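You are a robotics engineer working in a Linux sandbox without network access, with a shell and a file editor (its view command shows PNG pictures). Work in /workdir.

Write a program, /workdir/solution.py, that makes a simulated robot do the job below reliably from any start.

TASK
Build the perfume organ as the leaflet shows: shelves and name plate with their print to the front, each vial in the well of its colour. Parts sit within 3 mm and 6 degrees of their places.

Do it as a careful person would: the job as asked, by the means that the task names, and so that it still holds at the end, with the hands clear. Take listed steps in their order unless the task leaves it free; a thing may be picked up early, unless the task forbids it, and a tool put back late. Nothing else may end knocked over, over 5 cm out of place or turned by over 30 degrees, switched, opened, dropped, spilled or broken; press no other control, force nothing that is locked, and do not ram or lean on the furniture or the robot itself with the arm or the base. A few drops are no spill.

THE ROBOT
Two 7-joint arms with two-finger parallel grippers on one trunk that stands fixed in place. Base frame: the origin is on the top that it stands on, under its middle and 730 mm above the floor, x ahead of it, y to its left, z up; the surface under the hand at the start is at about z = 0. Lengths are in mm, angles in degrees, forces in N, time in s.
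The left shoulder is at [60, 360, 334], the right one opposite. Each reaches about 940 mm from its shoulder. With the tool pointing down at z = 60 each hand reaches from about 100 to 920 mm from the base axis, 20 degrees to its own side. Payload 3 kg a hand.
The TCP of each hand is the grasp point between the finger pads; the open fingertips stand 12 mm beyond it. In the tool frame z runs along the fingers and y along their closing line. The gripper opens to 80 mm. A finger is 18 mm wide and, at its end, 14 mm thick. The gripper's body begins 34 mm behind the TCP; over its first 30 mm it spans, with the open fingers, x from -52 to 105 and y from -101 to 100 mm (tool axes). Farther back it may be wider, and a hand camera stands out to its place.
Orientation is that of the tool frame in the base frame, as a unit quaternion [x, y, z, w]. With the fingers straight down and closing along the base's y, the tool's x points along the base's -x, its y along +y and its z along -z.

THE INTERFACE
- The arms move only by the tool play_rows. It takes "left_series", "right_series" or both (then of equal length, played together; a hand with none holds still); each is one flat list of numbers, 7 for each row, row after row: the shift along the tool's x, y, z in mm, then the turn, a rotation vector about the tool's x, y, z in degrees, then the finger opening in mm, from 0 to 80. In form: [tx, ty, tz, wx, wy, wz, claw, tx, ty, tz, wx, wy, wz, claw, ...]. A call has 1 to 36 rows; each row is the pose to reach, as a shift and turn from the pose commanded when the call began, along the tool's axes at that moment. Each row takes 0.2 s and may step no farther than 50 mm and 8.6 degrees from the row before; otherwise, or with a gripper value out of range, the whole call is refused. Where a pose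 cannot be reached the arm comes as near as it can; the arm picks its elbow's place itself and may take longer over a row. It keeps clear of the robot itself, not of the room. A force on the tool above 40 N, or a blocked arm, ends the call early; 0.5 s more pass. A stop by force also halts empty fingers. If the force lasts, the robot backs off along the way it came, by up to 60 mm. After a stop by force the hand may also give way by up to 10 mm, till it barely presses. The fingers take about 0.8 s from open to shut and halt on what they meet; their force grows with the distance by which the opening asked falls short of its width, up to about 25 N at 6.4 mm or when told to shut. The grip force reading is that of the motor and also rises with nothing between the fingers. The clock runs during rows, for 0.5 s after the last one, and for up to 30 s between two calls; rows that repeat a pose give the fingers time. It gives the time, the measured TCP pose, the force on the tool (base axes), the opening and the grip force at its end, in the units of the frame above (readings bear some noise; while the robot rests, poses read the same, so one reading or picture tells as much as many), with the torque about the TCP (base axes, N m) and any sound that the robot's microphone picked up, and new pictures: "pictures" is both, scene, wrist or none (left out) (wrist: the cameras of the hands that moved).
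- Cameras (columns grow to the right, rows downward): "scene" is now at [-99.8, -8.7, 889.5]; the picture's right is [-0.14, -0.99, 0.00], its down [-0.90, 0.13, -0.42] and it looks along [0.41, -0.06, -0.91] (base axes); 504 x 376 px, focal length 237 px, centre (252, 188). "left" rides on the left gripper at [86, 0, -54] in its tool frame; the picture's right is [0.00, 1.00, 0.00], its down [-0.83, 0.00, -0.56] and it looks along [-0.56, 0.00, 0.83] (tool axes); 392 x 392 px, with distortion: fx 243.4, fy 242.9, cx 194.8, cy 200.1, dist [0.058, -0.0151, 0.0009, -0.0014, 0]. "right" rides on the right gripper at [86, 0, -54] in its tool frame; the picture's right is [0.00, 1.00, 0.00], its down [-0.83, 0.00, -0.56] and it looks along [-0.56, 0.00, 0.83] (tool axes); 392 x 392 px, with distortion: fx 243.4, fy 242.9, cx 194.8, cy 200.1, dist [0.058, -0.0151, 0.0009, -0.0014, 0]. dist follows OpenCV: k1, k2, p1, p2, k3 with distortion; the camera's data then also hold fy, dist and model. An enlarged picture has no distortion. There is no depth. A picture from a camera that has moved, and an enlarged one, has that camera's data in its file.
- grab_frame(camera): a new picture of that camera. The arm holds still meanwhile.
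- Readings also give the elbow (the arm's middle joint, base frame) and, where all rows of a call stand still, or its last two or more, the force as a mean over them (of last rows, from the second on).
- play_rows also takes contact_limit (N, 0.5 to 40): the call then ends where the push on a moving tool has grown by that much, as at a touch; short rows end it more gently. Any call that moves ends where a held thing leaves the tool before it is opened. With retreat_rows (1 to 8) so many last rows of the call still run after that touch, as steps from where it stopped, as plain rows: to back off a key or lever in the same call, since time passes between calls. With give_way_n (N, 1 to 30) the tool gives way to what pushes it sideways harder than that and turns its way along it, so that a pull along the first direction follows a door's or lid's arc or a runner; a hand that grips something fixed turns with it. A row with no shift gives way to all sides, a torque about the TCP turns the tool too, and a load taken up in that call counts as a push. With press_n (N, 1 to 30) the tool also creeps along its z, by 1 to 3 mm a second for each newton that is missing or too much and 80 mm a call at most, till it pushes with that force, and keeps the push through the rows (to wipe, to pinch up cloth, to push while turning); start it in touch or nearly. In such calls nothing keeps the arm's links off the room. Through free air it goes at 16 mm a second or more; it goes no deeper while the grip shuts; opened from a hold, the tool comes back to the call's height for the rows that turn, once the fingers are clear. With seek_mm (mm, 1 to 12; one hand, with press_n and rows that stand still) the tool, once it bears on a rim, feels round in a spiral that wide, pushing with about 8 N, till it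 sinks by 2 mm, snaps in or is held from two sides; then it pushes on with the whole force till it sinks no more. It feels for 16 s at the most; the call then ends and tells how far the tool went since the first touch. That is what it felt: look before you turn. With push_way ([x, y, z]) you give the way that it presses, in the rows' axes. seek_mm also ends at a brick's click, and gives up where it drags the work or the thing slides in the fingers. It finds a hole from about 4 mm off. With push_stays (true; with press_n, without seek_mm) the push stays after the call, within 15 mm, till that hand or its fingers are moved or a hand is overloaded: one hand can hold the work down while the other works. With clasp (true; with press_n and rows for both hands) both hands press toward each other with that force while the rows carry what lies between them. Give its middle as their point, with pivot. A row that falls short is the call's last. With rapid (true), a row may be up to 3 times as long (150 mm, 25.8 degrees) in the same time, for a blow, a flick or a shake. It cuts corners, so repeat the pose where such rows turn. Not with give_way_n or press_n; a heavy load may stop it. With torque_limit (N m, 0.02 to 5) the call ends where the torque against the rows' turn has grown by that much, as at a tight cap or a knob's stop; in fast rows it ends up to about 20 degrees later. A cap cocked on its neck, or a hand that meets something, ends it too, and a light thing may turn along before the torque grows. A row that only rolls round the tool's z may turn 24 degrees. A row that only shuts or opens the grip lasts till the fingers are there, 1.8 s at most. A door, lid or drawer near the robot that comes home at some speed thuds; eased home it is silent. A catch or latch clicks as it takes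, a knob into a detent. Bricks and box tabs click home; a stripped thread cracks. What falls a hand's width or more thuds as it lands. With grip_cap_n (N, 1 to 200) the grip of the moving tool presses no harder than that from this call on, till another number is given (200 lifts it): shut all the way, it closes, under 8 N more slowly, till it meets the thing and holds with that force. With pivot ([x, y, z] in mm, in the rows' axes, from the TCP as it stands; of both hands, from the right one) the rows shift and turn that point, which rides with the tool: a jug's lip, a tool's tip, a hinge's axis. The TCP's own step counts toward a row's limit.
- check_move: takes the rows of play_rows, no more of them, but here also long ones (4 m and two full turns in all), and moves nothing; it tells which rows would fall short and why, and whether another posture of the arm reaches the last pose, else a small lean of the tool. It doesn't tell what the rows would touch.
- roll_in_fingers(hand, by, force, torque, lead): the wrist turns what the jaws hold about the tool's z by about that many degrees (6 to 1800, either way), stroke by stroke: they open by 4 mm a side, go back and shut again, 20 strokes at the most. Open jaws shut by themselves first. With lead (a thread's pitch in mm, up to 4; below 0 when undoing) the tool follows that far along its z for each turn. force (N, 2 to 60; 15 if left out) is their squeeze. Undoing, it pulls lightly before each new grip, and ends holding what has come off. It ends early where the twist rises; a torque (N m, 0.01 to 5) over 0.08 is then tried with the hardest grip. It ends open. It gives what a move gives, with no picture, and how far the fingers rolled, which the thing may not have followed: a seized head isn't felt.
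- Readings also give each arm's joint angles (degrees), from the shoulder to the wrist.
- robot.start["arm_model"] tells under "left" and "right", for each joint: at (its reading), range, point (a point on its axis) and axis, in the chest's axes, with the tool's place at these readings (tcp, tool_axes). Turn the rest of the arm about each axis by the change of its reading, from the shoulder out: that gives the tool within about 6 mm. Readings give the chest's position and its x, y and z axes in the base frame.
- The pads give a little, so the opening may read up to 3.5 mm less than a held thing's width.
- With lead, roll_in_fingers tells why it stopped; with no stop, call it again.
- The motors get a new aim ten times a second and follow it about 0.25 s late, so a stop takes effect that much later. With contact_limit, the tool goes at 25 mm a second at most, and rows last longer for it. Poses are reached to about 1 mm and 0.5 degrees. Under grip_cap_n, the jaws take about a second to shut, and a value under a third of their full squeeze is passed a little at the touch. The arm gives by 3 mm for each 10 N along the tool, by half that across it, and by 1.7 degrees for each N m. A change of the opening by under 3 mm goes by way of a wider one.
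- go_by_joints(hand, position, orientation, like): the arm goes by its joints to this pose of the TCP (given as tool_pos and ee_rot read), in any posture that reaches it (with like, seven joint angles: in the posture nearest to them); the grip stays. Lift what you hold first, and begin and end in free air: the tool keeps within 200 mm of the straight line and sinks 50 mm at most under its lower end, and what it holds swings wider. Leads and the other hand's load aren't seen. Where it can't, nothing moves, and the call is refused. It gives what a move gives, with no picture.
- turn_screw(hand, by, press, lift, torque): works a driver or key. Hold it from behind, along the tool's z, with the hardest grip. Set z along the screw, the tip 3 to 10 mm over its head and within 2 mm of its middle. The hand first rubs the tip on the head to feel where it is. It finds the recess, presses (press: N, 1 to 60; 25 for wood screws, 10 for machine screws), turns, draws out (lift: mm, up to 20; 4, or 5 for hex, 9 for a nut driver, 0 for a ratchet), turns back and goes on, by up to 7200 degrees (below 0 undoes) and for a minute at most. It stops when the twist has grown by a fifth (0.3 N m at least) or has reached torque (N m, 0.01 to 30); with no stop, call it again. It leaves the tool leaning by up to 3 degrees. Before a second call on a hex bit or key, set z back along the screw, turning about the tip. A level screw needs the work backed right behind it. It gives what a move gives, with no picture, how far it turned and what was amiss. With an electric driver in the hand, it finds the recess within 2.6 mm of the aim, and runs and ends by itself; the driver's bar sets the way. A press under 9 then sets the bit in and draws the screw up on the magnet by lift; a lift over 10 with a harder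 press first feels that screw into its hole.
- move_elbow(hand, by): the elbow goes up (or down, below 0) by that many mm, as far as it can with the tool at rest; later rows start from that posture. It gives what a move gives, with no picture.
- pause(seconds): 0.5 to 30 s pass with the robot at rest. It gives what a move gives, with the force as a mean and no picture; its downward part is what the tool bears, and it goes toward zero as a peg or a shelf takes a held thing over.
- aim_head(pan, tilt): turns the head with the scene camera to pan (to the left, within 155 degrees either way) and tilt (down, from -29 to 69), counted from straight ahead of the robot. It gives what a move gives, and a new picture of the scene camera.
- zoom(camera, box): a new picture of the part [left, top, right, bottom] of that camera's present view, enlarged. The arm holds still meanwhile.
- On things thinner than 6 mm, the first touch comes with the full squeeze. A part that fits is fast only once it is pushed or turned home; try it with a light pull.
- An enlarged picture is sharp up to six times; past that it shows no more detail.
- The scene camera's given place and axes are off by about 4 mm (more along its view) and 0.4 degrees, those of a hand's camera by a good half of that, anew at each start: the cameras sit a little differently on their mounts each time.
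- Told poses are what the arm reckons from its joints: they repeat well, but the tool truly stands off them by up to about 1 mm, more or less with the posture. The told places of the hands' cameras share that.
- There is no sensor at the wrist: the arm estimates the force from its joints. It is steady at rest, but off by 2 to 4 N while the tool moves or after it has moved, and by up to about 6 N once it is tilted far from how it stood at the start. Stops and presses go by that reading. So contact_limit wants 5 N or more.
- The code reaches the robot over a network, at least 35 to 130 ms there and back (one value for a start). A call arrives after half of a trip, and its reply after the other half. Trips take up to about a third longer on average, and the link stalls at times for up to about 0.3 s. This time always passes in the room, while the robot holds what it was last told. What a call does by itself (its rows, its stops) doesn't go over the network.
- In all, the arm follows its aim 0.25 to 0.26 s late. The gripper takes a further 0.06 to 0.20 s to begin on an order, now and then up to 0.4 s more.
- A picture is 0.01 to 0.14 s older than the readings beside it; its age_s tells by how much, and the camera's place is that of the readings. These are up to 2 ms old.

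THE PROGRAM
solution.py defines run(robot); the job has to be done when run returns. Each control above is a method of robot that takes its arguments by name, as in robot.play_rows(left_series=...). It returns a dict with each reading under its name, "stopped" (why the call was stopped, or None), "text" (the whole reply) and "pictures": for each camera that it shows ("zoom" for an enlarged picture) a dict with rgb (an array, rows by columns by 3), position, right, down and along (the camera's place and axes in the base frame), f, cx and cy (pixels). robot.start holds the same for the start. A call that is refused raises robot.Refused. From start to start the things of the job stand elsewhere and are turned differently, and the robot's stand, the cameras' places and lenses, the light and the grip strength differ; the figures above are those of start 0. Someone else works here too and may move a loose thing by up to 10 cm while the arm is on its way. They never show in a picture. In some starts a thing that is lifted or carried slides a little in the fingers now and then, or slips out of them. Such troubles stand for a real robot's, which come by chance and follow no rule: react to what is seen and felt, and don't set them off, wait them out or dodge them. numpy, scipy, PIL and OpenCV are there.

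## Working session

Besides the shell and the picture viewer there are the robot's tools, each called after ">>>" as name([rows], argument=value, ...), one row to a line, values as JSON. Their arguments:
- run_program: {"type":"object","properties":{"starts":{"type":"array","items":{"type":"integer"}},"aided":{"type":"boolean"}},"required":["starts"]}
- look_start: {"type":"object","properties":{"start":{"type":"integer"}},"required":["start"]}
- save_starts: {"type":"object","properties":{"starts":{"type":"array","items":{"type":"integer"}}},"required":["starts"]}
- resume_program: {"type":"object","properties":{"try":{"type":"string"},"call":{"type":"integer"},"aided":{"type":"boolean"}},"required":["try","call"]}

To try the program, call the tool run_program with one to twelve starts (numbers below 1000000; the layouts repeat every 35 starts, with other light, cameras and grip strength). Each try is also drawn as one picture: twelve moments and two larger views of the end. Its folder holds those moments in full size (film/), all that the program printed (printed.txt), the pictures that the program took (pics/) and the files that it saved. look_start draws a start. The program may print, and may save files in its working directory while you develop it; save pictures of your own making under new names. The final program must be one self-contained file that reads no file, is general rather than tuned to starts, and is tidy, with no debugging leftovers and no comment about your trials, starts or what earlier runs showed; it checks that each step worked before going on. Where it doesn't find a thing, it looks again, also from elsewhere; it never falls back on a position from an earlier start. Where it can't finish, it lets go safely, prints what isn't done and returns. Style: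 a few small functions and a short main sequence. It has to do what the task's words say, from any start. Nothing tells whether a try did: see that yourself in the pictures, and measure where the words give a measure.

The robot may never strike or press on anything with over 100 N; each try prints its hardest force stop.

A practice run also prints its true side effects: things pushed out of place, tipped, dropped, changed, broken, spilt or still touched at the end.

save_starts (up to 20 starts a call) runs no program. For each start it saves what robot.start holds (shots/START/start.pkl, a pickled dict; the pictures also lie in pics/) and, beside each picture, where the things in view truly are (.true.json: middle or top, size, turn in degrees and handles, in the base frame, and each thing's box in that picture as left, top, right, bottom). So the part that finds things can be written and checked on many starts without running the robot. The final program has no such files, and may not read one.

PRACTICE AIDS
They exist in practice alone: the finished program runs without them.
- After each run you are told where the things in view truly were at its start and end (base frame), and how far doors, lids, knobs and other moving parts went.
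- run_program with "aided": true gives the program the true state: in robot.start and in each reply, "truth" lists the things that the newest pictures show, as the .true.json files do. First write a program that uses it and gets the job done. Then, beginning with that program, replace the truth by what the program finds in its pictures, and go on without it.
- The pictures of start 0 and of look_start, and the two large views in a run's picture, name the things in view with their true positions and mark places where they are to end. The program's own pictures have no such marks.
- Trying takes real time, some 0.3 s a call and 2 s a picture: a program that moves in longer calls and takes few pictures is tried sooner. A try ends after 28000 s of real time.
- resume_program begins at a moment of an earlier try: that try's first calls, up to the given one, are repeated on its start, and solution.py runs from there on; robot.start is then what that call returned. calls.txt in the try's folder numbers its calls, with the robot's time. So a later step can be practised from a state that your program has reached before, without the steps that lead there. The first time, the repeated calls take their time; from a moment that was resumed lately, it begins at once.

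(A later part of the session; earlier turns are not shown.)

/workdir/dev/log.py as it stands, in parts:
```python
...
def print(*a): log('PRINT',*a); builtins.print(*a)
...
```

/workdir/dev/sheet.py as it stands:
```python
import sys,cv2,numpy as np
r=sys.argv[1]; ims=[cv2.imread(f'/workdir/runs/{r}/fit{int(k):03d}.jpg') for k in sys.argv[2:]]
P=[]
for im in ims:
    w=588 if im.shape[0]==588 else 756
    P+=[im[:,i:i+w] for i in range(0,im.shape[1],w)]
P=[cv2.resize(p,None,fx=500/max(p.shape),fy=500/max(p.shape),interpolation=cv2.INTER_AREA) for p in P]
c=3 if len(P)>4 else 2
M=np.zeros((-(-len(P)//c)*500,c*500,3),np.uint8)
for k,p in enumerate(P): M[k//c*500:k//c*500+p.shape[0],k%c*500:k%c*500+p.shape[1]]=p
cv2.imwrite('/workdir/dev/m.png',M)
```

```bash
cd /workdir; awk '/install name plate/{f=1} f' runs/024_start10/log.txt | cut -c1-270 | head -50; echo; sed -n '14,45p' runs/024_start10/log.txt | cut -c1-270
```

```text
1054  698 #593 install name plate
1054  698 #593 route name plate
1056  698 #595   -> left [-66.   0.  36.  -0. -34.  -0.] 
1060  704 #597     l 20  [513.3, 332.0, 124.6] gap 16.1 F [-1.2, -0.4, 0.2]  err [-0.5  0.1  0.9]
1062  706 #600     l 3  [444.4, 344.0, 125.2] gap 16.1 F [0.1, 0.6, -0.7]  err [-0.4 -0.2  0.6]
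1064  706 #601   fit 132 name plate 0.93 d [-3.65  4.45  0.11  2.71  1.18  0.61] at [472.2 275.4   4.1 -99.4   2. ]
1065  706 #603 pick left name plate
1067  708 #605     l 3  [484.6, 365.7, 77.7] gap 16.1 F [-1.1, -0.5, 0.0]  err [-0.1  0.3 -0.2]
1068  708 #606   fit 133 name plate 1.00 d [ 0.23 -0.09  0.09  0.02  0.01  0.09] at [472.1 275.2   4.2 -99.4   2. ]
1070  710 #607     l 5  [481.9, 348.2, 52.5] gap 16.1 F [-0.4, 1.3, 0.9]  err [-0.5  0.1  0.3]
1071  712 #608     l 7 {'contact_limit': 7} [481.8, 340.2, 40.4] gap 16.1 F [-0.3, 0.3, 0.9]  err [ 0.2 -0.1 -0.1]
1073  713 #609     l 2  [481.8, 340.3, 40.4] gap 5.3 F [-0.1, 0.3, 1.5]  err [ 0.1  0.  -0.1]
1076  715 #610     l 7  [481.8, 340.0, 70.0] gap 5.3 F [0.0, 0.6, -0.7]  err [ 0.1 -0.3 -0.4]
1076  715 #610 put left
1083  720 #612     l 23  [303.3, 62.1, 117.2] gap 5.3 F [0.3, 0.0, -1.0]  err [ 1.2 -0.7 -0.3]
1084  720 #613   fit 134 base 0.95 d [-0.24 -0.22 -0.39  0.01  0.01  0.17] at [388.2   7.   -0.  -82.9   0. ]
1086  720 #614   fit 135 name plate 1.00 d [ 1.75  0.19  4.73 -0.02 -1.47 -0.18] at [317.6  -4.9  86.8 -83.7  12. ]
1088  722 #615     l 4  [301.7, 64.1, 62.3] gap 5.3 F [-0.6, -0.4, 0.2]  err [-0.   0.4  0.2]
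1089  722 #616   fit 136 base 0.90 d [-0.25  1.71  0.13 -0.05 -0.    0.19] at [389.9   7.4   0.1 -82.7   0.1]
1090  722 #617   fit 137 name plate 0.99 d [ 0.76 -0.02  1.91  0.06  1.13  0.13] at [316.7  -3.3  32.  -82.4  11.9]
1090  722 #617 PRINT the name plate lies badly in the hand
1092  724 #618     l 2  [301.8, 64.1, 62.5] gap 5.3 F [-0.4, -0.3, 0.0]  err [0.1 0.2 0.3]
1092  724 #618 survey 4
1094  724 #618 PRINT the left arm finds no way
1097  726 #619     l 2  [301.8, 64.2, 62.5] gap 5.3 F [-0.7, -0.3, 0.1]  err [0.  0.2 0.2]
1097  726 #619 survey 5
1099  726 #619 PRINT the left arm finds no way
1101  729 #620     l 2  [301.8, 64.2, 62.5] gap 5.3 F [-0.6, -0.2, -0.1]  err [0.  0.1 0.1]
1101  729 #620 survey 6
1103  729 #620 PRINT the left arm finds no way
1105  731 #621     l 2  [301.8, 64.1, 62.5] gap 5.3 F [-0.5, -0.4, -0.1]  err [ 0. -0.  0.]
1105  731 #621 survey 7
1107  731 #621 PRINT the left arm finds no way
1107  731 #621 clear_away
1111  731 #622 set_down left
1127  744 #625     l 8  [270.2, -118.6, 99.7] gap 5.3 F [-0.8, -1.5, -0.7]  err [ 0.2 -0.3  0.1]
1128  744 #626   fit 138 name plate 0.99 d [ 1.7   0.09  3.2  -0.01 -0.15  0.13] at [271.  -48.9  73.3  90.    0.1]
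1131  746 #627     l 6  [270.0, -119.7, 46.7] gap 5.3 F [-1.1, -0.6, -1.0]  err [0.1 0.2 0.1]
1134  748 #628     l 15 {'contact_limit': 5} [269.9, -120.4, 36.6] gap 5.3 F [0.5, -1.5, -1.0] stopped in row 8 (left hand): touch err [-0.  -0.5 16. ]
1135  749 #629     l 2  [269.9, -120.4, 36.5] gap 16.4 F [0.5, -1.5, -1.2]  err [ 0.   0.  -0.1]
1136  751 #630     l 6  [269.3, -136.9, 61.8] gap 16.4 F [-0.6, -0.7, -1.4]  err [-0.5  0.1  0.3]
1148  763 #633     l 13  [219.1, 799.6, 419.4] gap 16.4 F [0.4, -1.4, -1.3]  err [-0.9 -0.4 -0.6]
1148  763 #633 PRINT not done: ['name plate']

  52   14 #15   seen green vial [ 291.3 -271.6    7.9  -90.     0.4] False
  52   14 #15   seen pink vial [ 433.3 -211.2    8.2  -90.     0.4] False
  52   14 #15   seen purple vial [ 293.7 -326.5    7.8  -90.     0.6] False
  52   14 #15   seen white vial [ 363.  -268.8    8.2  -90.     0.3] False
  52   14 #15   seen black vial [ 432.3 -265.     7.8  -90.     2.8] False
  52   14 #15   seen red vial [ 289.1 -216.     7.9  -90.     0.2] False
  52   14 #15   seen blue vial [ 365.  -323.9    8.2  -90.     0.1] False
  52   14 #15   seen name plate [ 467.2  272.6    4.1 -100.1    1.1] False
  52   14 #15 install left side
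  52   14 #15 route left side
  74   14 #17   -> left [ 0. 33. 75. -0. -0. 90.] 
  84   56 #20     l 18  [397.3, -334.5, 164.5] gap 23.9 F [0.4, -0.1, -0.3]  err [-0.5  0.7  0.6]
  87   58 #23     l 2  [399.0, -369.4, 165.2] gap 23.9 F [0.3, -0.5, -0.9]  err [0.1 0.7 1.2]
  89   58 #24   fit 1 left side 0.93 d [-0.76  2.59 -0.24 -0.19  0.06  0.48] at [ 368.4 -370.7    3.8  -87.7    0.3]
  90   58 #26 pick left left side
  91   60 #28     l 3  [402.3, -368.9, 124.2] gap 23.9 F [-0.4, -0.5, -0.6]  err [0.4 0.  0.5]
  92   60 #29   fit 2 left side 0.97 d [-0.24  0.47  0.18  0.09  0.01 -0.01] at [ 368.9 -370.4    4.   -87.7    0.2]
  94   62 #30     l 5  [403.0, -368.5, 93.0] gap 23.9 F [-0.1, -0.3, -0.3]  err [0.9 0.3 0.1]
  96   64 #31     l 7 {'contact_limit': 7} [401.8, -369.2, 78.5] gap 23.9 F [-0.1, -0.6, -0.4]  err [-0.3 -0.4 -0.4]
  98   65 #32     l 2  [401.9, -369.0, 79.3] gap 7.8 F [-1.1, 0.3, 1.8]  err [-0.   0.   0.6]
 101   67 #33     l 7  [401.5, -369.6, 108.6] gap 7.8 F [0.8, -0.8, -0.7]  err [-0.4 -0.6 -0.4]
 101   67 #33 put left
 101   67 #33 PRINT the left arm finds no way
 103   69 #34     l 2  [401.6, -369.5, 108.6] gap 7.8 F [0.9, -0.8, -0.8]  err [-0.1 -0.2 -0.2]
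 103   69 #34 survey 2
 104   69 #34 PRINT the left arm finds no way
 107   70 #35     l 2  [401.6, -369.5, 108.6] gap 7.8 F [0.8, -0.9, -1.1]  err [-0.1 -0.1 -0.1]
 107   70 #35 survey 3
 119   78 #37     l 31  [437.8, 360.7, 229.5] gap 7.8 F [0.7, -0.6, 0.5]  err [-2.2  0.7 -0.5]
 129   78 #41   NOTE left side [425.1 330.4 154.1 -22.4   0. ] False
 129   78 #41 install left side
 129   78 #41 route left side
```

```bash
cd /workdir; sed -n '101,127p' runs/024_start10/log.txt | cut -c1-250; python3 dev/sheet.py 024_start10 17 19 21
```

```text
 265  163 #105 install cream shelf
 265  163 #105 route cream shelf
 289  180 #111     r 14  [219.3, -799.7, 420.4] gap 53.6 F [-1.1, -1.1, -1.6]  err [-0.7  0.3  0.4]
 293  182 #114     l 2  [220.3, 799.5, 420.3] gap 53.6 F [0.6, -0.5, -1.3]  err [ 0.3 -0.5  0.3]
 342  209 #129     r 2  [219.8, -799.7, 420.3] gap 53.6 F [-0.7, -1.1, -2.9]  err [-0.2  0.3  0.3]
 348  209 #131   -> left [-85.   0.  18.  -0. -40.   0.] ('NOTE spot', array([190., -50.,   0., -90.,   0.]))
 355  218 #133     l 27  [219.0, 280.5, 108.1] gap 53.6 F [-1.0, -0.2, -0.7]  err [-0.2  0.1 -0.2]
 357  220 #136     l 3  [279.0, 316.6, 110.4] gap 53.6 F [-1.7, -0.2, -1.1]  err [-0.3  0.3 -0.3]
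 359  220 #137   fit 17 cream shelf 0.98 d [-2.19 -3.96  0.09 -0.8   5.2  -1.96] at [210.8 372.2   8.5 118.5   6.9]
 359  220 #137   fit 18 cream shelf 0.99 d [ 2.18  3.89  0.05  0.5  -5.18 -1.98] at [210.7 372.2   8.5 -61.5   6.7]
 359  220 #137 route cream shelf
 366  227 #139     l 25  [220.1, 800.9, 420.4] gap 53.6 F [1.0, -1.1, -0.3]  err [0.1 0.9 0.4]
 383  235 #144     r 2  [219.9, -799.8, 420.4] gap 53.6 F [-1.2, -1.9, -2.1]  err [-0.1  0.2  0.4]
 430  235 #158   -> right [-85.     0.    18.   -31.26  -0.   177.27] ('NOTE spot', array([230.,  50.,   0.,  90.,   0.]))
 439  269 #161     r 9  [280.8, 315.8, 119.4] gap 53.6 F [-1.5, -2.1, -0.3]  err [0.5 0.8 0.8]
 442  271 #164     r 3  [219.2, 281.0, 115.9] gap 53.6 F [-0.7, -0.5, -0.2]  err [ 0.3 -0.4  0.1]
 443  271 #165   fit 19 cream shelf 0.98 d [-0.07 -0.67  0.1   0.65 -0.29 -0.19] at [211.4 372.5   8.7 118.3   6.2]
 443  271 #165   fit 20 cream shelf 0.99 d [ 0.07  0.65  0.1  -0.83  0.28 -0.21] at [211.4 372.5   8.7 -61.7   6.1]
 443  271 #165 route cream shelf
 445  271 #167   -> right [85.  0. 18. -0. 20.  0.] 
 447  274 #169     r 3  [281.8, 315.3, 118.1] gap 53.6 F [-0.6, -0.2, -1.3]  err [ 0.9  0.3 -0.1]
 449  275 #172     r 3  [219.3, 281.3, 115.1] gap 53.6 F [-1.5, -0.1, -0.5]  err [-0.1 -0.3 -0.7]
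 450  275 #173   fit 21 cream shelf 0.95 d [-0.25 -0.42 -0.37 -0.39 -0.12  0.04] at [210.9 372.5   8.3 -61.7   5.9]
 451  275 #173   fit 22 cream shelf 0.93 d [ 0.3   0.38 -0.35 -0.02  0.12  0.06] at [210.9 372.5   8.3 118.4   6.2]
 452  275 #175 pick right cream shelf
 453  278 #177     r 3  [254.4, 286.3, 74.7] gap 53.6 F [-2.6, -0.5, -1.4]  err [-0.2 -0.4 -0.2]
 454  278 #178   fit 23 cream shelf 1.00 d [-0.5   0.3   0.57  0.12  0.21  0.01] at [210.9 373.1   8.8 -61.6   5.8]
```

View /workdir/dev/m.png

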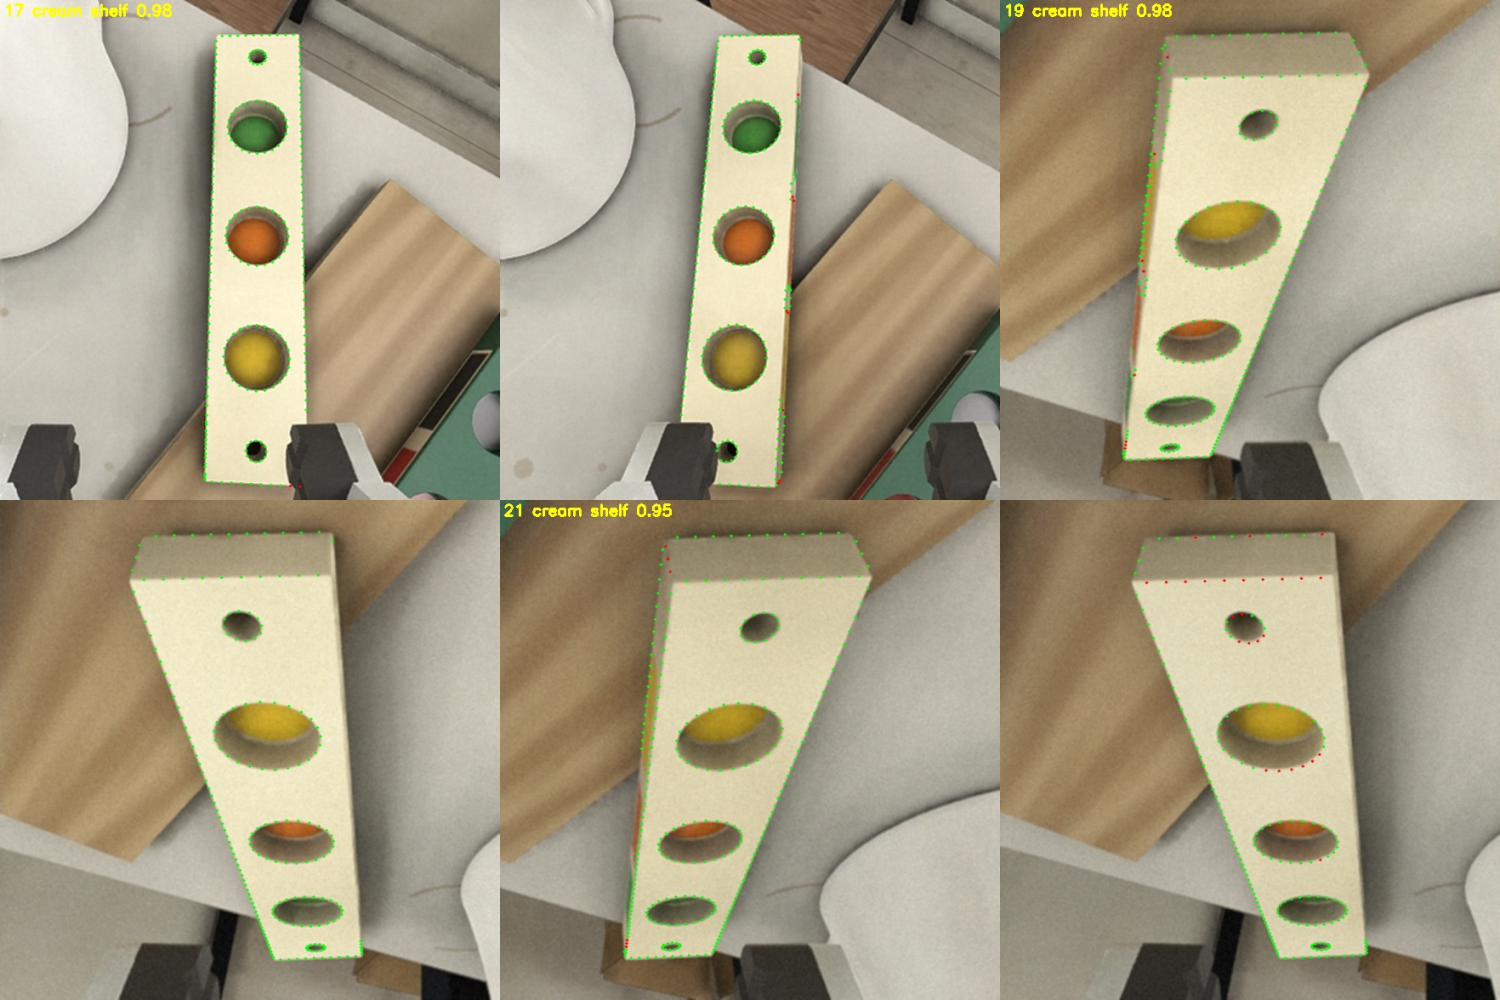

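```bash
cd /workdir; cat dev/lib.py; python3 dev/sheet.py 024_start10 133 134 135 137
```

```text
import glob,pickle,sys,time
for f in sorted(glob.glob('/workdir/src/*.py')): exec(compile(open(f).read(),f,'exec'))
sys.path.insert(0,'/workdir/dev')
from rect import tile
np.set_printoptions(suppress=True,precision=2,linewidth=170)
def draw(view,items,solids=(),k=2,gain=1.0):
    im=cv2.resize(np.clip(view.rgb*gain,0,255).astype(np.uint8),None,fx=k,fy=k,interpolation=cv2.INTER_CUBIC)
    for shape,pose in items:
        s=Scan(shape,pose,view,[x for x in list(items)+list(solids) if x[1] is not pose],0)
        if not len(s.at): continue
        o,c=s.nearest_edges()
        for p,oo,cc in zip(s.at,o,c):
            cv2.circle(im,tuple(np.rint((p*k-.5)*4).astype(int)),4,(0,255,0) if abs(oo)<1.3 and cc>.3 else (255,0,0),-1,cv2.LINE_AA,2)
    return im
NAMES={'cream':'cream','pink':'rose','green':'teal'}
def true_pose(t):
    n=t['name']; h=t['size'][2]
    return shift(*t['centre'])@turn(z=t['yaw'])@shift(z=-h/2)
def true_shape(t):
    n=t['name']
    if 'base' in n: return base_shape()
    if 'side' in n: return side_shape()
    if 'shelf' in n: return shelf_shape(NAMES[n.split()[0]])
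    if 'vial' in n: return vial_shape(n.split()[0])
    if 'plate' in n: return plate_shape()
def asview(d):
    v=View.__new__(View); v.__dict__.update(d); v.rgb=v.rgb.astype(np.float32); return v
def moved(v,C):
    w=asview(dict(v.__dict__)); w.pose=v.pose@C; return w
KIT={p.name:p for p in make_kit()}
def replay(run,k):
    d=pickle.load(open(f'/workdir/runs/{run}/fit{k:03d}.pkl','rb'))
    d['views']=[asview(v) for v in d['views']]; d['shape']=KIT[d['name']].shape
    d['solids']=[(KIT[n].shape,p) for n,p in d['others']]+([(hand_shape(d['hand'][0]),d['hand'][1])] if d['hand'] else [])
    return d
def brief(p): return np.r_[p[:3,3],heading(p),between(level(p),p)[3:5]].round(2)
```

View /workdir/dev/m.png

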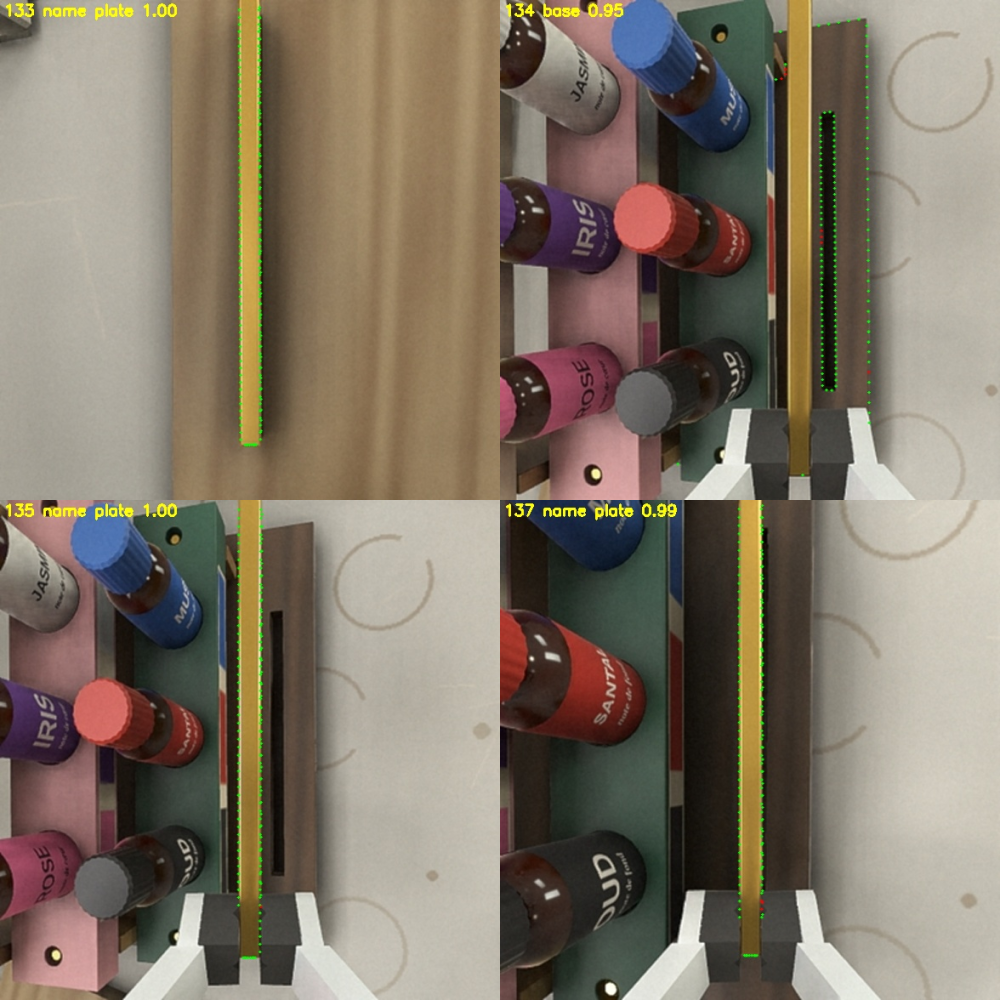

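```bash
cd /workdir; awk '/#136 install cream/{f=1} /install yellow/{f=0} f' runs/024_start6/log.txt | grep -v "fit.*side" | cut -c1-215 | awk 'NR<=22 || (NR>=50 && NR<=68) || NR>=96'; grep -n "40 N\|above\|stopped" runs/024_start6/log.txt | grep -v touch | cut -c1-330; head -c 600 runs/024_start6/calls.txt
```

```text
 396  258 #136 install cream shelf
 396  258 #136 route cream shelf
 400  258 #138   -> right [28.  0. 19. -0. -0. 90.] 
 405  265 #140     r 15  [263.0, 301.9, 111.7] gap 41.3 F [2.4, 1.1, -0.8]  err [-0.8  0.3 -0.1]
 408  267 #143     r 3  [276.4, 232.6, 109.8] gap 41.3 F [1.8, 1.4, 0.1]  err [ 0.1 -0.1  0.2]
 409  267 #144   fit 19 cream shelf 1.00 d [ 6.12 -9.34  5.19 -1.16 -1.6  -0.93] at [257.1 287.5  12.5 -80.7   0.4]
 410  267 #144   fit 20 cream shelf 0.89 d [-6.12  9.26  5.24  1.03  1.6  -0.93] at [257.2 287.5  12.5  99.3   0.3]
 411  267 #146 pick right cream shelf
 412  269 #148     r 3  [262.0, 259.2, 76.5] gap 41.3 F [1.8, 0.4, 0.2]  err [-0.1 -0.5  0.1]
 413  269 #149   fit 21 cream shelf 0.97 d [-0.21  0.31  0.06 -0.02 -0.06  0.02] at [257.4 287.7  12.5 -80.7   0.4]
 414  271 #150     r 5  [262.5, 260.3, 45.5] gap 41.3 F [1.9, 0.5, 1.0]  err [0.4 0.2 0.1]
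 416  273 #151     r 7 {'contact_limit': 7} [261.7, 260.4, 31.8] gap 41.3 F [1.8, 2.7, -0.6]  err [-0.3  0.3  0.4]
 418  274 #152     r 2  [261.6, 260.3, 31.7] gap 27.0 F [1.7, 2.3, -0.6]  err [-0.3  0.1  0.1]
 420  276 #153     r 7  [262.0, 260.7, 61.7] gap 0.0 F [1.6, 1.5, -0.6]  err [0.3 0.4 0. ]
 420  276 #153 PRINT the cream shelf has slipped
 421  277 #154     r 2  [261.9, 260.6, 61.5] gap 0.0 F [1.8, 1.5, -0.5]  err [ 0.   0.1 -0.2]
 421  277 #154 survey 4
 430  287 #157     r 17  [219.9, -799.0, 420.4] gap 0.0 F [2.1, 1.9, 0.5]  err [-0.1  1.   0.4]
 459  287 #161   NOTE cream shelf [263.3 294.5   7.8 -79.7   1.9] False
 459  287 #161 install cream shelf
 459  287 #161 route cream shelf
 476  287 #163   -> right [28.  0. 19. -0. -0. 90.] 
 532  356 #197   sits [-0.07 -1.76 -0.09 -0.26  0.22  0.13]
 532  356 #197 install rose shelf
 532  356 #197 route rose shelf
 535  356 #199   -> right [ 28.   0.  19.  -0.   0. -90.] 
 540  366 #202     r 5  [403.2, 293.5, 110.0] gap 41.9 F [2.2, 0.7, -0.7]  err [ 0.2  0.2 -0.2]
 542  367 #205     r 3  [397.4, 362.8, 112.0] gap 41.9 F [0.7, 2.1, 0.8]  err [ 0.5 -0.2  0.2]
 543  367 #206   fit 35 rose shelf 0.88 d [ 8.   -8.17  4.61 -0.68 -1.32 -0.85] at [390.2 347.7  12.  -85.8   0.2]
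 544  367 #206   fit 36 rose shelf 0.97 d [-8.    7.9   4.41  0.3   1.26 -0.8 ] at [390.4 347.7  11.8  94.2   0.2]
 545  367 #208 pick right rose shelf
 546  370 #210     r 3  [392.9, 319.6, 76.2] gap 41.9 F [1.4, 1.3, 0.9]  err [ 0.4 -0.2  0.1]
 548  370 #211   fit 37 rose shelf 0.87 d [-0.04 -0.03  0.03  0.01 -0.    0.01] at [390.1 347.7  12.1 -85.8   0.2]
 550  372 #212     r 5  [392.4, 319.7, 45.0] gap 41.9 F [2.1, 0.1, 0.8]  err [ 0.1 -0.1 -0.1]
 551  374 #213     r 7 {'contact_limit': 7} [392.3, 320.2, 31.4] gap 41.9 F [2.0, 1.7, 1.5]  err [0.1 0.4 0.3]
 553  375 #214     r 2  [392.2, 320.2, 31.4] gap 27.0 F [1.7, 1.7, 0.7]  err [-0.1  0.2  0.2]
 555  377 #215     r 7  [391.9, 320.0, 61.2] gap 0.0 F [0.9, 0.6, 1.1]  err [-0.3 -0.1 -0.1]
 555  377 #215 PRINT the rose shelf has slipped
 556  377 #216     r 2  [391.8, 320.0, 61.0] gap 0.0 F [1.1, 0.8, 1.2]  err [-0.3 -0.1 -0.3]
 556  377 #216 survey 5
 565  389 #219     r 14  [219.3, -799.9, 421.1] gap 0.0 F [2.4, 1.7, 0.7]  err [-0.7  0.1  1.1]
 669  459 #255     r 4  [350.5, -47.2, 165.0] gap 41.9 F [2.2, 1.1, -0.3]  err [-0.2  0.2  0.7]
 671  460 #258     r 3  [340.6, 21.9, 164.6] gap 41.9 F [1.2, -0.2, 1.3]  err [-0.1  0.   0.2]
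 673  460 #259   fit 49 rose shelf 0.92 d [-0.26  0.2  -0.73 -0.6  -0.02 -0.21] at [342.   15.3  60.2 -82.3   0.6]
 673  460 #259   fit 50 rose shelf 0.92 d [ -0.26   0.19 -14.71  -0.6   -0.02  -0.21] at [342.   15.3  60.2 -82.3   0.6]
 673  460 #259   sits [-0.26  0.2  -0.73 -0.6  -0.02 -0.21]
 673  460 #259 install teal shelf
 673  460 #259 route teal shelf
 677  460 #261   -> right [ 28.   0.  19.  -0.   0. -90.] 
 680  465 #263     r 8  [345.2, 243.3, 110.5] gap 41.9 F [1.3, 0.3, -0.9]  err [-0.3 -0.7 -0.8]
 682  466 #266     r 3  [332.7, 312.6, 113.2] gap 41.9 F [2.1, 0.2, 0.0]  err [-0.4 -0.3 -0. ]
 684  466 #267   fit 51 teal shelf 0.92 d [ 6.   -6.98  3.23 -0.39 -1.55 -0.96] at [328.4 299.3  12.1 -80.7   0.7]
 684  466 #267   fit 52 teal shelf 0.93 d [-6.01  6.97  3.2   0.55  1.52 -0.93] at [328.4 299.2  12.1  99.3   0.8]
 686  466 #269 pick right teal shelf
 687  469 #271     r 3  [333.5, 272.1, 75.9] gap 41.9 F [3.3, 0.8, 1.5]  err [-0.1  0.4 -0.2]
 688  469 #272   fit 53 teal shelf 0.96 d [-0.15 -0.13 -0.07 -0.01 -0.    0.03] at [328.3 299.4  12.1 -80.7   0.7]
 690  471 #273     r 5  [333.1, 271.4, 44.8] gap 41.9 F [2.5, 0.9, 1.2]  err [-0.1 -0.4 -0.2]
 692  473 #274     r 7 {'contact_limit': 7} [333.6, 272.2, 30.6] gap 41.9 F [1.5, 0.2, 1.5]  err [ 0.6  0.4 -0.4]
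 693  475 #275     r 2  [333.2, 272.6, 30.8] gap 27.0 F [1.5, 0.6, 1.0]  err [-0.1  0.6 -0. ]
 697  477 #276     r 7  [333.4, 271.9, 61.0] gap 27.0 F [2.3, 1.1, -0.7]  err [ 0.1 -0.4  0.2]
 697  477 #276 put right
 701  480 #278     r 14  [302.0, -18.2, 121.5] gap 26.7 F [1.6, 1.9, 1.9]  err [-0.2 -0.3 -0.3]
 702  480 #279   fit 54 base 0.84 d [ 0.22 -0.24 -0.33  0.05  0.01 -0.07] at [326.5  12.6   0.5 -82.3   0. ]
 704  480 #280   fit 57 teal shelf 0.86 d [-0.33  1.84 -5.16  3.04 -0.12  0.29] at [299.4   9.6  97.6 -81.7   2.9]
 706  482 #281     r 3  [301.0, -18.3, 83.8] gap 26.7 F [1.9, 0.6, 0.2]  err [-0.6  0.4 -0.8]
 707  482 #282   fit 58 base 0.96 d [-0.08  0.01 -0.17  0.05  0.04  0.04] at [326.5  12.7   0.3 -82.3   0.1]
 709  482 #283   fit 61 teal shelf 0.76 d [-0.17  0.75  0.69  4.46 -0.01  0.1 ] at [298.4   9.4  60.8 -82.1   4.7]
 713  485 #284     r 8  [302.7, -19.2, 72.7] gap 26.7 F [1.3, 0.0, -0.1]  err [-0.1 -0.5 -0.1]
 717  488 #285     r 10 {'contact_limit': 5} [304.0, -18.5, 68.5] gap 26.7 F [1.6, -0.3, 0.9]  err [1.2 0.2 4.7]
 718  489 #286     r 3  [302.1, -18.1, 72.5] gap 26.7 F [1.8, 0.0, -0.5]  err [-0.4  0.2 -0.3]
 721  490 #287     r 10 {'contact_limit': 5} [301.5, -18.5, 70.8] gap 26.7 F [0.9, 1.5, 0.7]  err [-1.  -0.2  7. ]
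 723  491 #288     r 2  [302.3, -19.2, 72.4] gap 26.7 F [1.0, 0.6, -1.5]  err [-0.6  0.2 -0.4]
 726  494 #289     r 10 {'contact_limit': 5} [304.0, -18.7, 66.8] gap 26.7 F [2.5, 0.9, -0.8]  err [1.1 0.7 3. ]
 728  495 #290     r 4  [302.3, -18.1, 73.5] gap 26.7 F [2.6, 1.6, -0.8]  err [-1.1 -0.1  0.7]
 731  497 #291     r 11 {'contact_limit': 5} [302.8, -18.0, 68.6] gap 26.7 F [1.6, 1.3, 0.8]  err [-0.6 -0.   4.8]
 733  498 #292     r 3  [301.4, -19.0, 72.9] gap 26.7 F [2.2, 1.7, -0.5]  err [-0.5 -0.2  0.1]
 736  501 #293     r 11 {'contact_limit': 5} [303.0, -18.8, 67.5] gap 26.7 F [3.8, 1.1, 0.1]  err [1.1 0.  3.7]
 738  502 #294     r 3  [303.3, -19.9, 72.6] gap 26.7 F [1.7, 0.7, -0.3]  err [-0.5 -0.6 -0.2]
 742  504 #295     r 10 {'contact_limit': 5} [302.8, -19.1, 68.4] gap 26.7 F [2.1, 1.6, -0.5]  err [-1.   0.2  4.6]
 744  505 #296     r 3  [302.4, -18.0, 73.1] gap 26.7 F [2.3, 1.8, -0.8]  err [-0.1 -0.5  0.3]
 746  507 #297     r 11 {'contact_limit': 5} [303.0, -17.6, 68.4] gap 26.7 F [1.9, 1.0, 1.7]  err [ 0.5 -0.1  4.6]
 749  509 #298     r 3  [301.4, -19.8, 72.6] gap 26.7 F [1.7, 1.8, 0.0]  err [-0.8  0.  -0.2]
 751  511 #299     r 10 {'contact_limit': 5} [302.7, -19.4, 67.8] gap 26.7 F [1.8, 1.0, 0.3]  err [0.5 0.4 4. ]
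 753  512 #300     r 3  [303.2, -18.6, 73.8] gap 26.7 F [1.5, 0.8, -0.9]  err [-1.  -0.4  1. ]
 756  514 #301     r 12 {'contact_limit': 5} [303.3, -17.6, 68.4] gap 26.7 F [0.9, -0.8, 1.4]  err [-0.9  0.6  4.6]
 758  515 #302     r 3  [302.0, -18.8, 72.5] gap 26.7 F [2.5, 0.7, -0.7]  err [ 0.5 -0.7 -0.3]
 761  517 #303     r 10 {'contact_limit': 5} [302.5, -18.3, 68.9] gap 26.7 F [2.6, 0.4, -0.3]  err [ 1.  -0.2  5.1]
 761  517 #303 PRINT the teal shelf does not go in
 763  518 #304     r 2  [302.1, -18.2, 69.2] gap 26.7 F [3.7, 0.8, 0.5]  err [-0.4  0.1  0.3]
 763  518 #304 survey 6
 768  522 #306     r 16  [440.7, -360.2, 230.5] gap 26.7 F [1.5, 1.0, -0.3]  err [ 0.7 -0.2  0.5]
 791  522 #310   NOTE teal shelf [ 460.4 -340.8  207.1 -136.6    0.5] False
 791  522 #310 install teal shelf
 791  522 #310 route teal shelf
 812  522 #311   -> right [ 27.78   0.63  23.23  -5.7   -5.97 -90.25] 
 812  522 #311 put right
 816  546 #313     r 14  [303.3, -18.0, 125.9] gap 26.7 F [1.8, 0.1, 0.2]  err [0.5 0.7 0.1]
 818  546 #314   fit 62 base 0.87 d [-0.12 -0.96 -0.08  0.03 -0.02 -0.23] at [325.6  12.7   0.2 -82.5   0. ]
 820  546 #315   fit 65 teal shelf 0.90 d [-0.16 -1.73 -0.69 -6.91  0.1  -0.28] at [296.9   8.7 101.9 -82.4   7. ]
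 822  549 #316     r 3  [300.6, -18.7, 84.7] gap 26.7 F [1.4, 1.5, -0.4]  err [-0.1  0.5  0.3]
 823  549 #317   fit 66 base 0.93 d [-0.06 -0.11  0.13  0.03  0.07 -0.04] at [325.4  12.7   0.3 -82.6   0.1]
 825  549 #318   fit 69 teal shelf 0.89 d [-0.04  1.    0.27  2.53  0.01 -0.08] at [298.3   9.3  60.9 -82.6   2.6]
 828  551 #319     r 5  [301.4, -19.1, 73.7] gap 26.7 F [1.0, 0.0, 0.8]  err [0.6 0.  0.3]
 832  554 #320     r 11 {'contact_limit': 5} [301.1, -19.2, 64.1] gap 26.7 F [1.9, 1.2, 0.5]  err [ 0.3 -0.1 -0.3]
 837  556 #321     r 9 {'contact_limit': 5} [300.8, -18.8, 57.2] gap 26.7 F [1.9, 0.9, 2.2]  err [0.  0.3 2.3]
 839  558 #322     r 2  [300.8, -18.8, 57.2] gap 41.6 F [1.9, 1.0, 1.2]  err [0. 0. 0.]
 840  559 #323     r 6  [302.6, -18.5, 86.9] gap 41.6 F [2.4, 1.5, 0.3]  err [ 0.3 -0.  -0.3]
 842  561 #325     r 3  [304.9, -53.8, 140.9] gap 41.6 F [1.6, 2.5, 1.1]  err [-0.4  0.  -0.6]
 844  562 #328     r 3  [296.3, 15.9, 141.1] gap 41.6 F [1.1, 0.8, 0.9]  err [ 0.1  0.3 -0.1]
 845  562 #329   fit 70 teal shelf 0.90 d [-0.41 -0.52 -0.55  0.07  0.03 -0.07] at [296.8   9.   31.9 -82.6   0.1]
 846  562 #329   fit 71 teal shelf 0.90 d [ -0.41  -0.52 -14.54   0.02   0.02  -0.08] at [296.8   9.   32.  -82.6   0. ]
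 846  562 #329   sits [-0.41 -0.52 -0.55  0.07  0.03 -0.07]
1 1.2 s aim_head
2 1.4 s check_move
3 6.5 s play_rows
4 7.7 s play_rows
5 7.8 s zoom
6 7.9 s zoom
7 8.1 s check_move
8 12.5 s play_rows
9 13.7 s play_rows
10 13.8 s zoom
11 13.9 s zoom
12 14.2 s zoom
13 14.3 s zoom
14 14.4 s zoom
15 14.5 s zoom
16 44.6 s check_move
17 44.8 s check_move
18 45.0 s check_move
19 50.2 s play_rows
20 53.2 s play_rows
21 53.3 s zoom
22 53.4 s check_move
23 54.5 s play_rows
24 54.6 s zoom
25 55.0 s check_move
26 56.2 s play_rows
27 60.2 s play_rows
28 63.3 s play_rows
29 64.5 s play_rows
30 64.7 s check_move
31 70.3 s play_rows
32 74.1 s play_rows
33 74.2 s zoom
34 7
```

```bash
cd /workdir; grep -n "stopped" runs/024_start6/log.txt | cut -c1-260 | head; grep -v "^[0-9]* [0-9.]* s [a-z_]*$" runs/024_start6/calls.txt | head; sed -n '24,62p' runs/024_start6/log.txt | cut -c1-230; python3 dev/sheet.py 024_start6 57 61 65 69
```

```text
  89   54 #24   fit 1 base 1.00 d [ 3.33 -4.64 -1.14 -0.04  0.29 -0.28] at [210.7   8.6  -0.2 -82.1   0.3]
  90   56 #26     l 3  [121.0, -3.9, 59.5] gap 79.9 F [-0.4, -0.5, -0.2]  err [-0.2 -0.   0.3]
  94   60 #27     l 17 {'contact_limit': 7} [103.8, -6.3, 17.7] gap 79.9 F [1.8, 1.4, -0.6]  err [ 0.1  0.  -0.1]
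  97   63 #28     l 35 {'contact_limit': 25} [155.0, -6.9, 19.4] gap 79.9 F [0.0, 1.4, -1.6]  err [-118.6   -0.6    1.7]
  98   64 #29     l 3  [147.5, -6.8, 19.1] gap 79.9 F [2.2, 0.9, -1.2]  err [ 0.5  0.1 -0.3]
  98   64 #29 survey 2
 106   74 #32     l 12  [221.2, 798.9, 420.3] gap 79.9 F [0.9, 0.1, -1.3]  err [ 1.2 -1.1  0.3]
 143   74 #36   NOTE base [258.9  13.5   1.2 -81.9   0. ] True
 174  113 #41     r 14  [143.5, 62.8, 103.6] gap 79.9 F [1.2, 0.8, -0.1]  err [ 0.6  0.2 -0.6]
 176  115 #44     r 3  [153.4, -7.0, 104.3] gap 79.9 F [2.5, 0.5, -0.9]  err [ 0.7 -0.3  0.1]
 177  115 #45   fit 2 base 1.00 d [ 4.17 -6.85 -0.98 -0.16  0.08 -0.17] at [252.8   8.4   0.2 -82.1   0.2]
 179  116 #47     r 3  [141.6, 23.3, 63.0] gap 79.9 F [1.6, 0.0, 0.7]  err [-0.1  0.1 -0.2]
 182  120 #48     r 16 {'contact_limit': 7} [141.3, 22.8, 18.4] gap 79.9 F [1.4, 1.2, 1.0]  err [-0.4 -0.4  0.2]
 188  124 #49     r 27 {'contact_limit': 25} [223.5, 22.6, 18.6] gap 79.9 F [0.7, 1.4, 0.8]  err [-43.7  -0.4   0.3]
 189  126 #50     r 3  [214.8, 22.9, 18.5] gap 79.9 F [3.4, 1.5, -0.5]  err [-0.7  0.3 -0.1]
 189  126 #50 survey 3
 199  135 #53     r 14  [220.1, -799.7, 420.4] gap 79.9 F [1.3, 0.8, -0.1]  err [0.1 0.3 0.4]
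 233  135 #57   NOTE base [330.7  17.8   1.7 -82.1   0. ] True
 233  135 #57 install left side
 233  135 #57 route left side
 272  175 #61     l 2  [219.8, 800.4, 420.1] gap 24.0 F [1.3, -0.2, -1.2]  err [-0.2  0.4  0.1]
 274  175 #63   -> right [  0.    33.    75.   -15.69  15.69  89.  ] 
 281  184 #66     r 13  [394.8, -337.3, 163.5] gap 23.8 F [1.5, -0.1, 0.5]  err [ 0.7 -0.5 -0.4]
 284  186 #69     r 3  [397.2, -406.7, 163.5] gap 23.8 F [1.7, 1.1, 0.0]  err [ 0.   0.  -0.4]
 285  186 #70   fit 3 left side 0.90 d [ 4.87 -7.95  1.15 -0.64  0.23  0.14] at [ 355.2 -378.4    5.   -87.4    0.5]
 286  186 #72 pick right left side
 287  188 #74     r 3  [404.6, -377.1, 121.5] gap 23.8 F [0.9, 0.5, -0.1]  err [ 0.1 -0.5 -0.4]
 288  188 #75   fit 4 left side 0.90 d [ 0.4   1.    0.08  0.12 -0.08  0.02] at [ 356.2 -378.7    5.   -87.4    0.4]
 290  190 #76     r 5  [394.3, -377.1, 93.0] gap 23.8 F [0.8, 0.9, 1.1]  err [-0.2  0.1  0. ]
 291  192 #77     r 7 {'contact_limit': 7} [389.5, -377.4, 79.8] gap 23.8 F [2.0, 1.6, -0.5]  err [-0.1 -0.  -0. ]
 293  193 #78     r 2  [389.5, -377.4, 79.9] gap 7.3 F [2.3, 1.6, -0.8]  err [-0.1 -0.   0.1]
 296  195 #79     r 7  [389.6, -377.2, 109.6] gap 7.3 F [1.4, 1.5, -1.4]  err [ 0.1  0.2 -0.3]
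 296  195 #79 put right
 305  201 #81     r 23  [364.9, 118.8, 151.5] gap 7.3 F [0.7, 1.3, -0.9]  err [-1.2  0.2 -1.3]
 306  201 #82   fit 5 base 0.99 d [ 4.46 -6.22  0.16  0.07  0.19 -0.23] at [325.1  12.5   1.9 -82.3   0.2]
 308  201 #83   fit 6 left side 1.00 d [-0.01  0.64 -1.35  0.7   0.01 -0.07] at [330.8 113.5  76.1 -81.7   0.2]
 310  202 #84     r 3  [360.6, 113.8, 108.1] gap 7.3 F [2.4, 1.3, -0.6]  err [-0.6  0.5  0.2]
 311  202 #85   fit 7 base 0.98 d [ 0.25  0.6  -0.18  0.08  0.15  0.  ] at [325.8  12.3   1.7 -82.3   0.2]
 312  202 #86   fit 8 left side 0.99 d [-0.05  0.18  0.11  0.03  0.01 -0.04] at [326.9 109.1  32.7 -82.7   0.2]
```

View /workdir/dev/m.png

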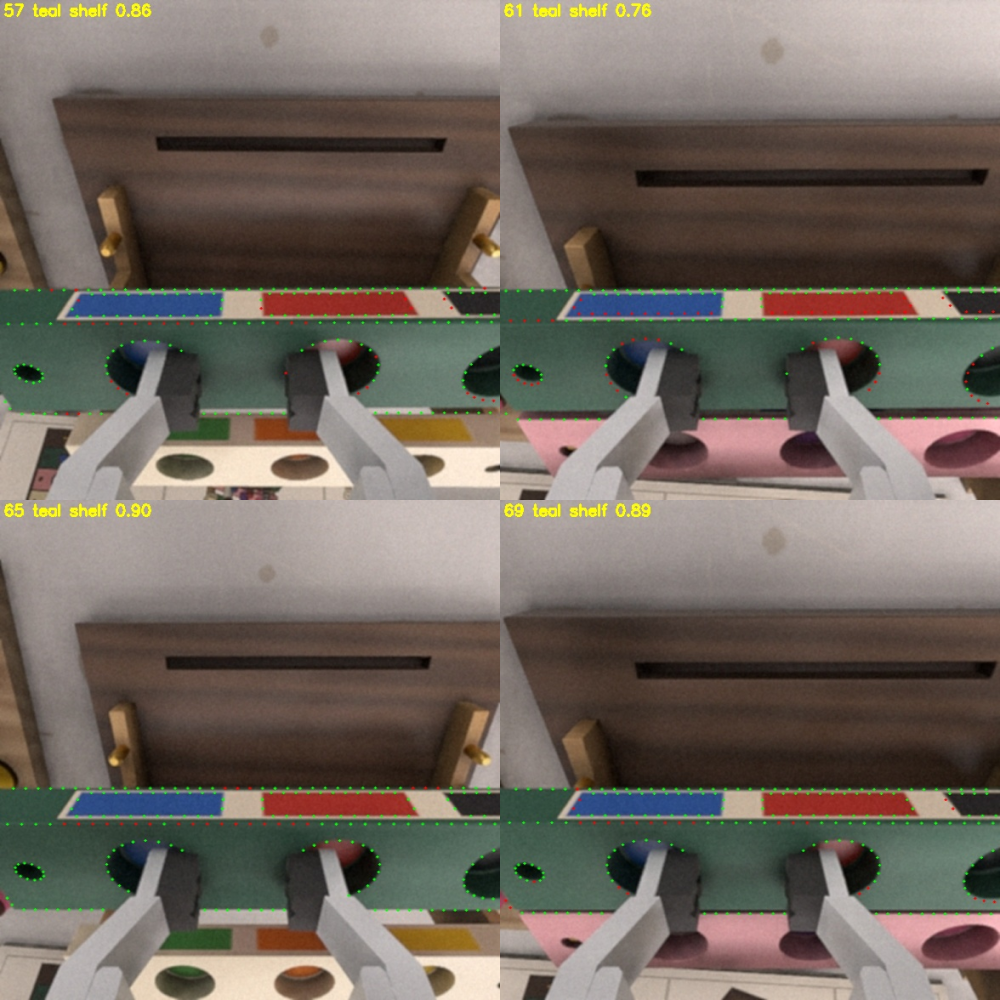

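```bash
cd /workdir; cat > solution.py <<'E'
import numpy as np, cv2
from scipy.spatial.transform import Rotation
def run(robot):
    r=robot.start
    for n in range(6):
        R=Rotation.from_quat(r['left_ee_rot']).as_matrix()
        rows=[]
        for k in range(1,7): rows+=[*(R.T@np.array([5.*k,0,0])),0,0,0,80]
        r=robot.play_rows(left_series=[float(v) for v in rows],contact_limit=25)
        print(n,r['left_tool_pos'],r['left_ft_force'],r['left_joint angles'],r['left_elbow'],r['stopped'],[l for l in r['text'].split('\n') if not l.startswith(('left_','right_','chest','head','clock'))])
        if r['stopped']:
            robot.grab_frame(camera='left'); robot.grab_frame(camera='scene')
E
```

```text
(no output)
```

>>> resume_program(try="024_start6", call=27)

```text
start 6: the program ran to its end; ended at 71 s after 6 calls; force stops 0; side effects: og base is still touched; picture: runs/025_start6/film.png
truly, at the start (base frame, mm): organ base middle [211.0, 8.0, 8.0], turned -82.0 degrees; stepped side middle [355.0, -333.0, 52.0], turned -88.0 degrees; stepped side middle [357.0, -379.0, 52.0], turned -88.0 degrees; green organ shelf middle [328.0, 299.0, 20.0], turned -81.0 degrees; black essence vial middle [423.0, -227.0, 43.0], turned -88.0 degrees; red essence vial middle [277.0, -178.0, 43.0], turned -88.0 degrees; blue essence vial middle [353.0, -285.0, 43.0], turned -88.0 degrees; pink organ shelf middle [390.0, 348.0, 20.0], turned -86.0 degrees; pink essence vial middle [421.0, -172.0, 43.0], turned -88.0 degrees; purple essence vial middle [281.0, -288.0, 43.0], turned -88.0 degrees; white essence vial middle [351.0, -230.0, 43.0], turned -88.0 degrees; cream organ shelf middle [259.0, 288.0, 20.0], turned -81.0 degrees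; yellow essence vial middle [349.0, -175.0, 43.0], turned -88.0 degrees; orange essence vial middle [425.0, -282.0, 43.0], turned -88.0 degrees; green essence vial middle [279.0, -233.0, 43.0], turned -88.0 degrees; name plate middle [467.0, 321.0, 21.0], turned -81.0 degrees
truly, at the end (base frame, mm): organ base middle [378.0, 12.0, 8.0], turned -82.0 degrees; stepped side middle [355.0, -333.0, 52.0], turned -88.0 degrees; stepped side middle [357.0, -379.0, 52.0], turned -88.0 degrees; green organ shelf middle [328.0, 299.0, 20.0], turned -81.0 degrees; black essence vial middle [423.0, -227.0, 43.0], turned -88.0 degrees; red essence vial middle [277.0, -178.0, 43.0], turned -88.0 degrees; blue essence vial middle [353.0, -285.0, 43.0], turned -88.0 degrees; pink organ shelf middle [390.0, 348.0, 20.0], turned -86.0 degrees; pink essence vial middle [421.0, -172.0, 43.0], turned -88.0 degrees; purple essence vial middle [281.0, -288.0, 43.0], turned -88.0 degrees; white essence vial middle [351.0, -230.0, 43.0], turned -88.0 degrees; cream organ shelf middle [259.0, 288.0, 20.0], turned -81.0 degrees; yellow essence vial middle [349.0, -175.0, 43.0], turned -88.0 degrees; orange essence vial middle [425.0, -282.0, 43.0], turned -88.0 degrees; green essence vial middle [279.0, -233.0, 43.0], turned -88.0 degrees; essence board middle [353.0, -275.0, 7.0], turned -88.0 degrees
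0 [131.9, -6.6, 18.9] [-8.0, 1.1, 3.5] [71.2, 20.0, 5.7, 149.7, 60.1, 24.4, -153.8] [112.0, 182.0, 602.9] None ["left joints allow a turn about the tool's z of: [150.0, -280.0]"]
1 [161.3, -7.2, 19.0] [-8.0, -1.1, 2.4] [69.0, 20.6, 3.2, 148.2, 55.8, 26.4, -153.8] [122.9, 183.0, 601.2] None ["left joints allow a turn about the tool's z of: [140.0, -280.0]"]
2 [190.7, -6.8, 19.6] [-10.0, -0.3, 5.6] [68.6, 21.3, -0.8, 146.3, 53.0, 28.9, -154.6] [131.1, 181.9, 599.0] None ["left joints allow a turn about the tool's z of: [140.0, -280.0]"]
3 [221.7, -6.7, 20.3] [-7.1, 0.9, 6.7] [66.4, 22.3, -3.0, 144.0, 49.2, 31.1, -154.6] [142.1, 182.0, 595.1] None ["left joints allow a turn about the tool's z of: [130.0, -280.0]"]
4 [251.6, -7.1, 20.2] [-9.0, 0.8, 5.7] [64.4, 23.7, -4.9, 141.2, 45.8, 33.4, -154.5] [154.0, 181.1, 591.0] None ["left joints allow a turn about the tool's z of: [130.0, -290.0]"]
5 [280.6, -6.9, 19.9] [-10.1, -0.2, 6.3] [63.9, 25.3, -7.9, 138.1, 44.2, 36.0, -155.9] [162.0, 178.0, 585.1] None ["left joints allow a turn about the tool's z of: [130.0, -290.0]"]
```

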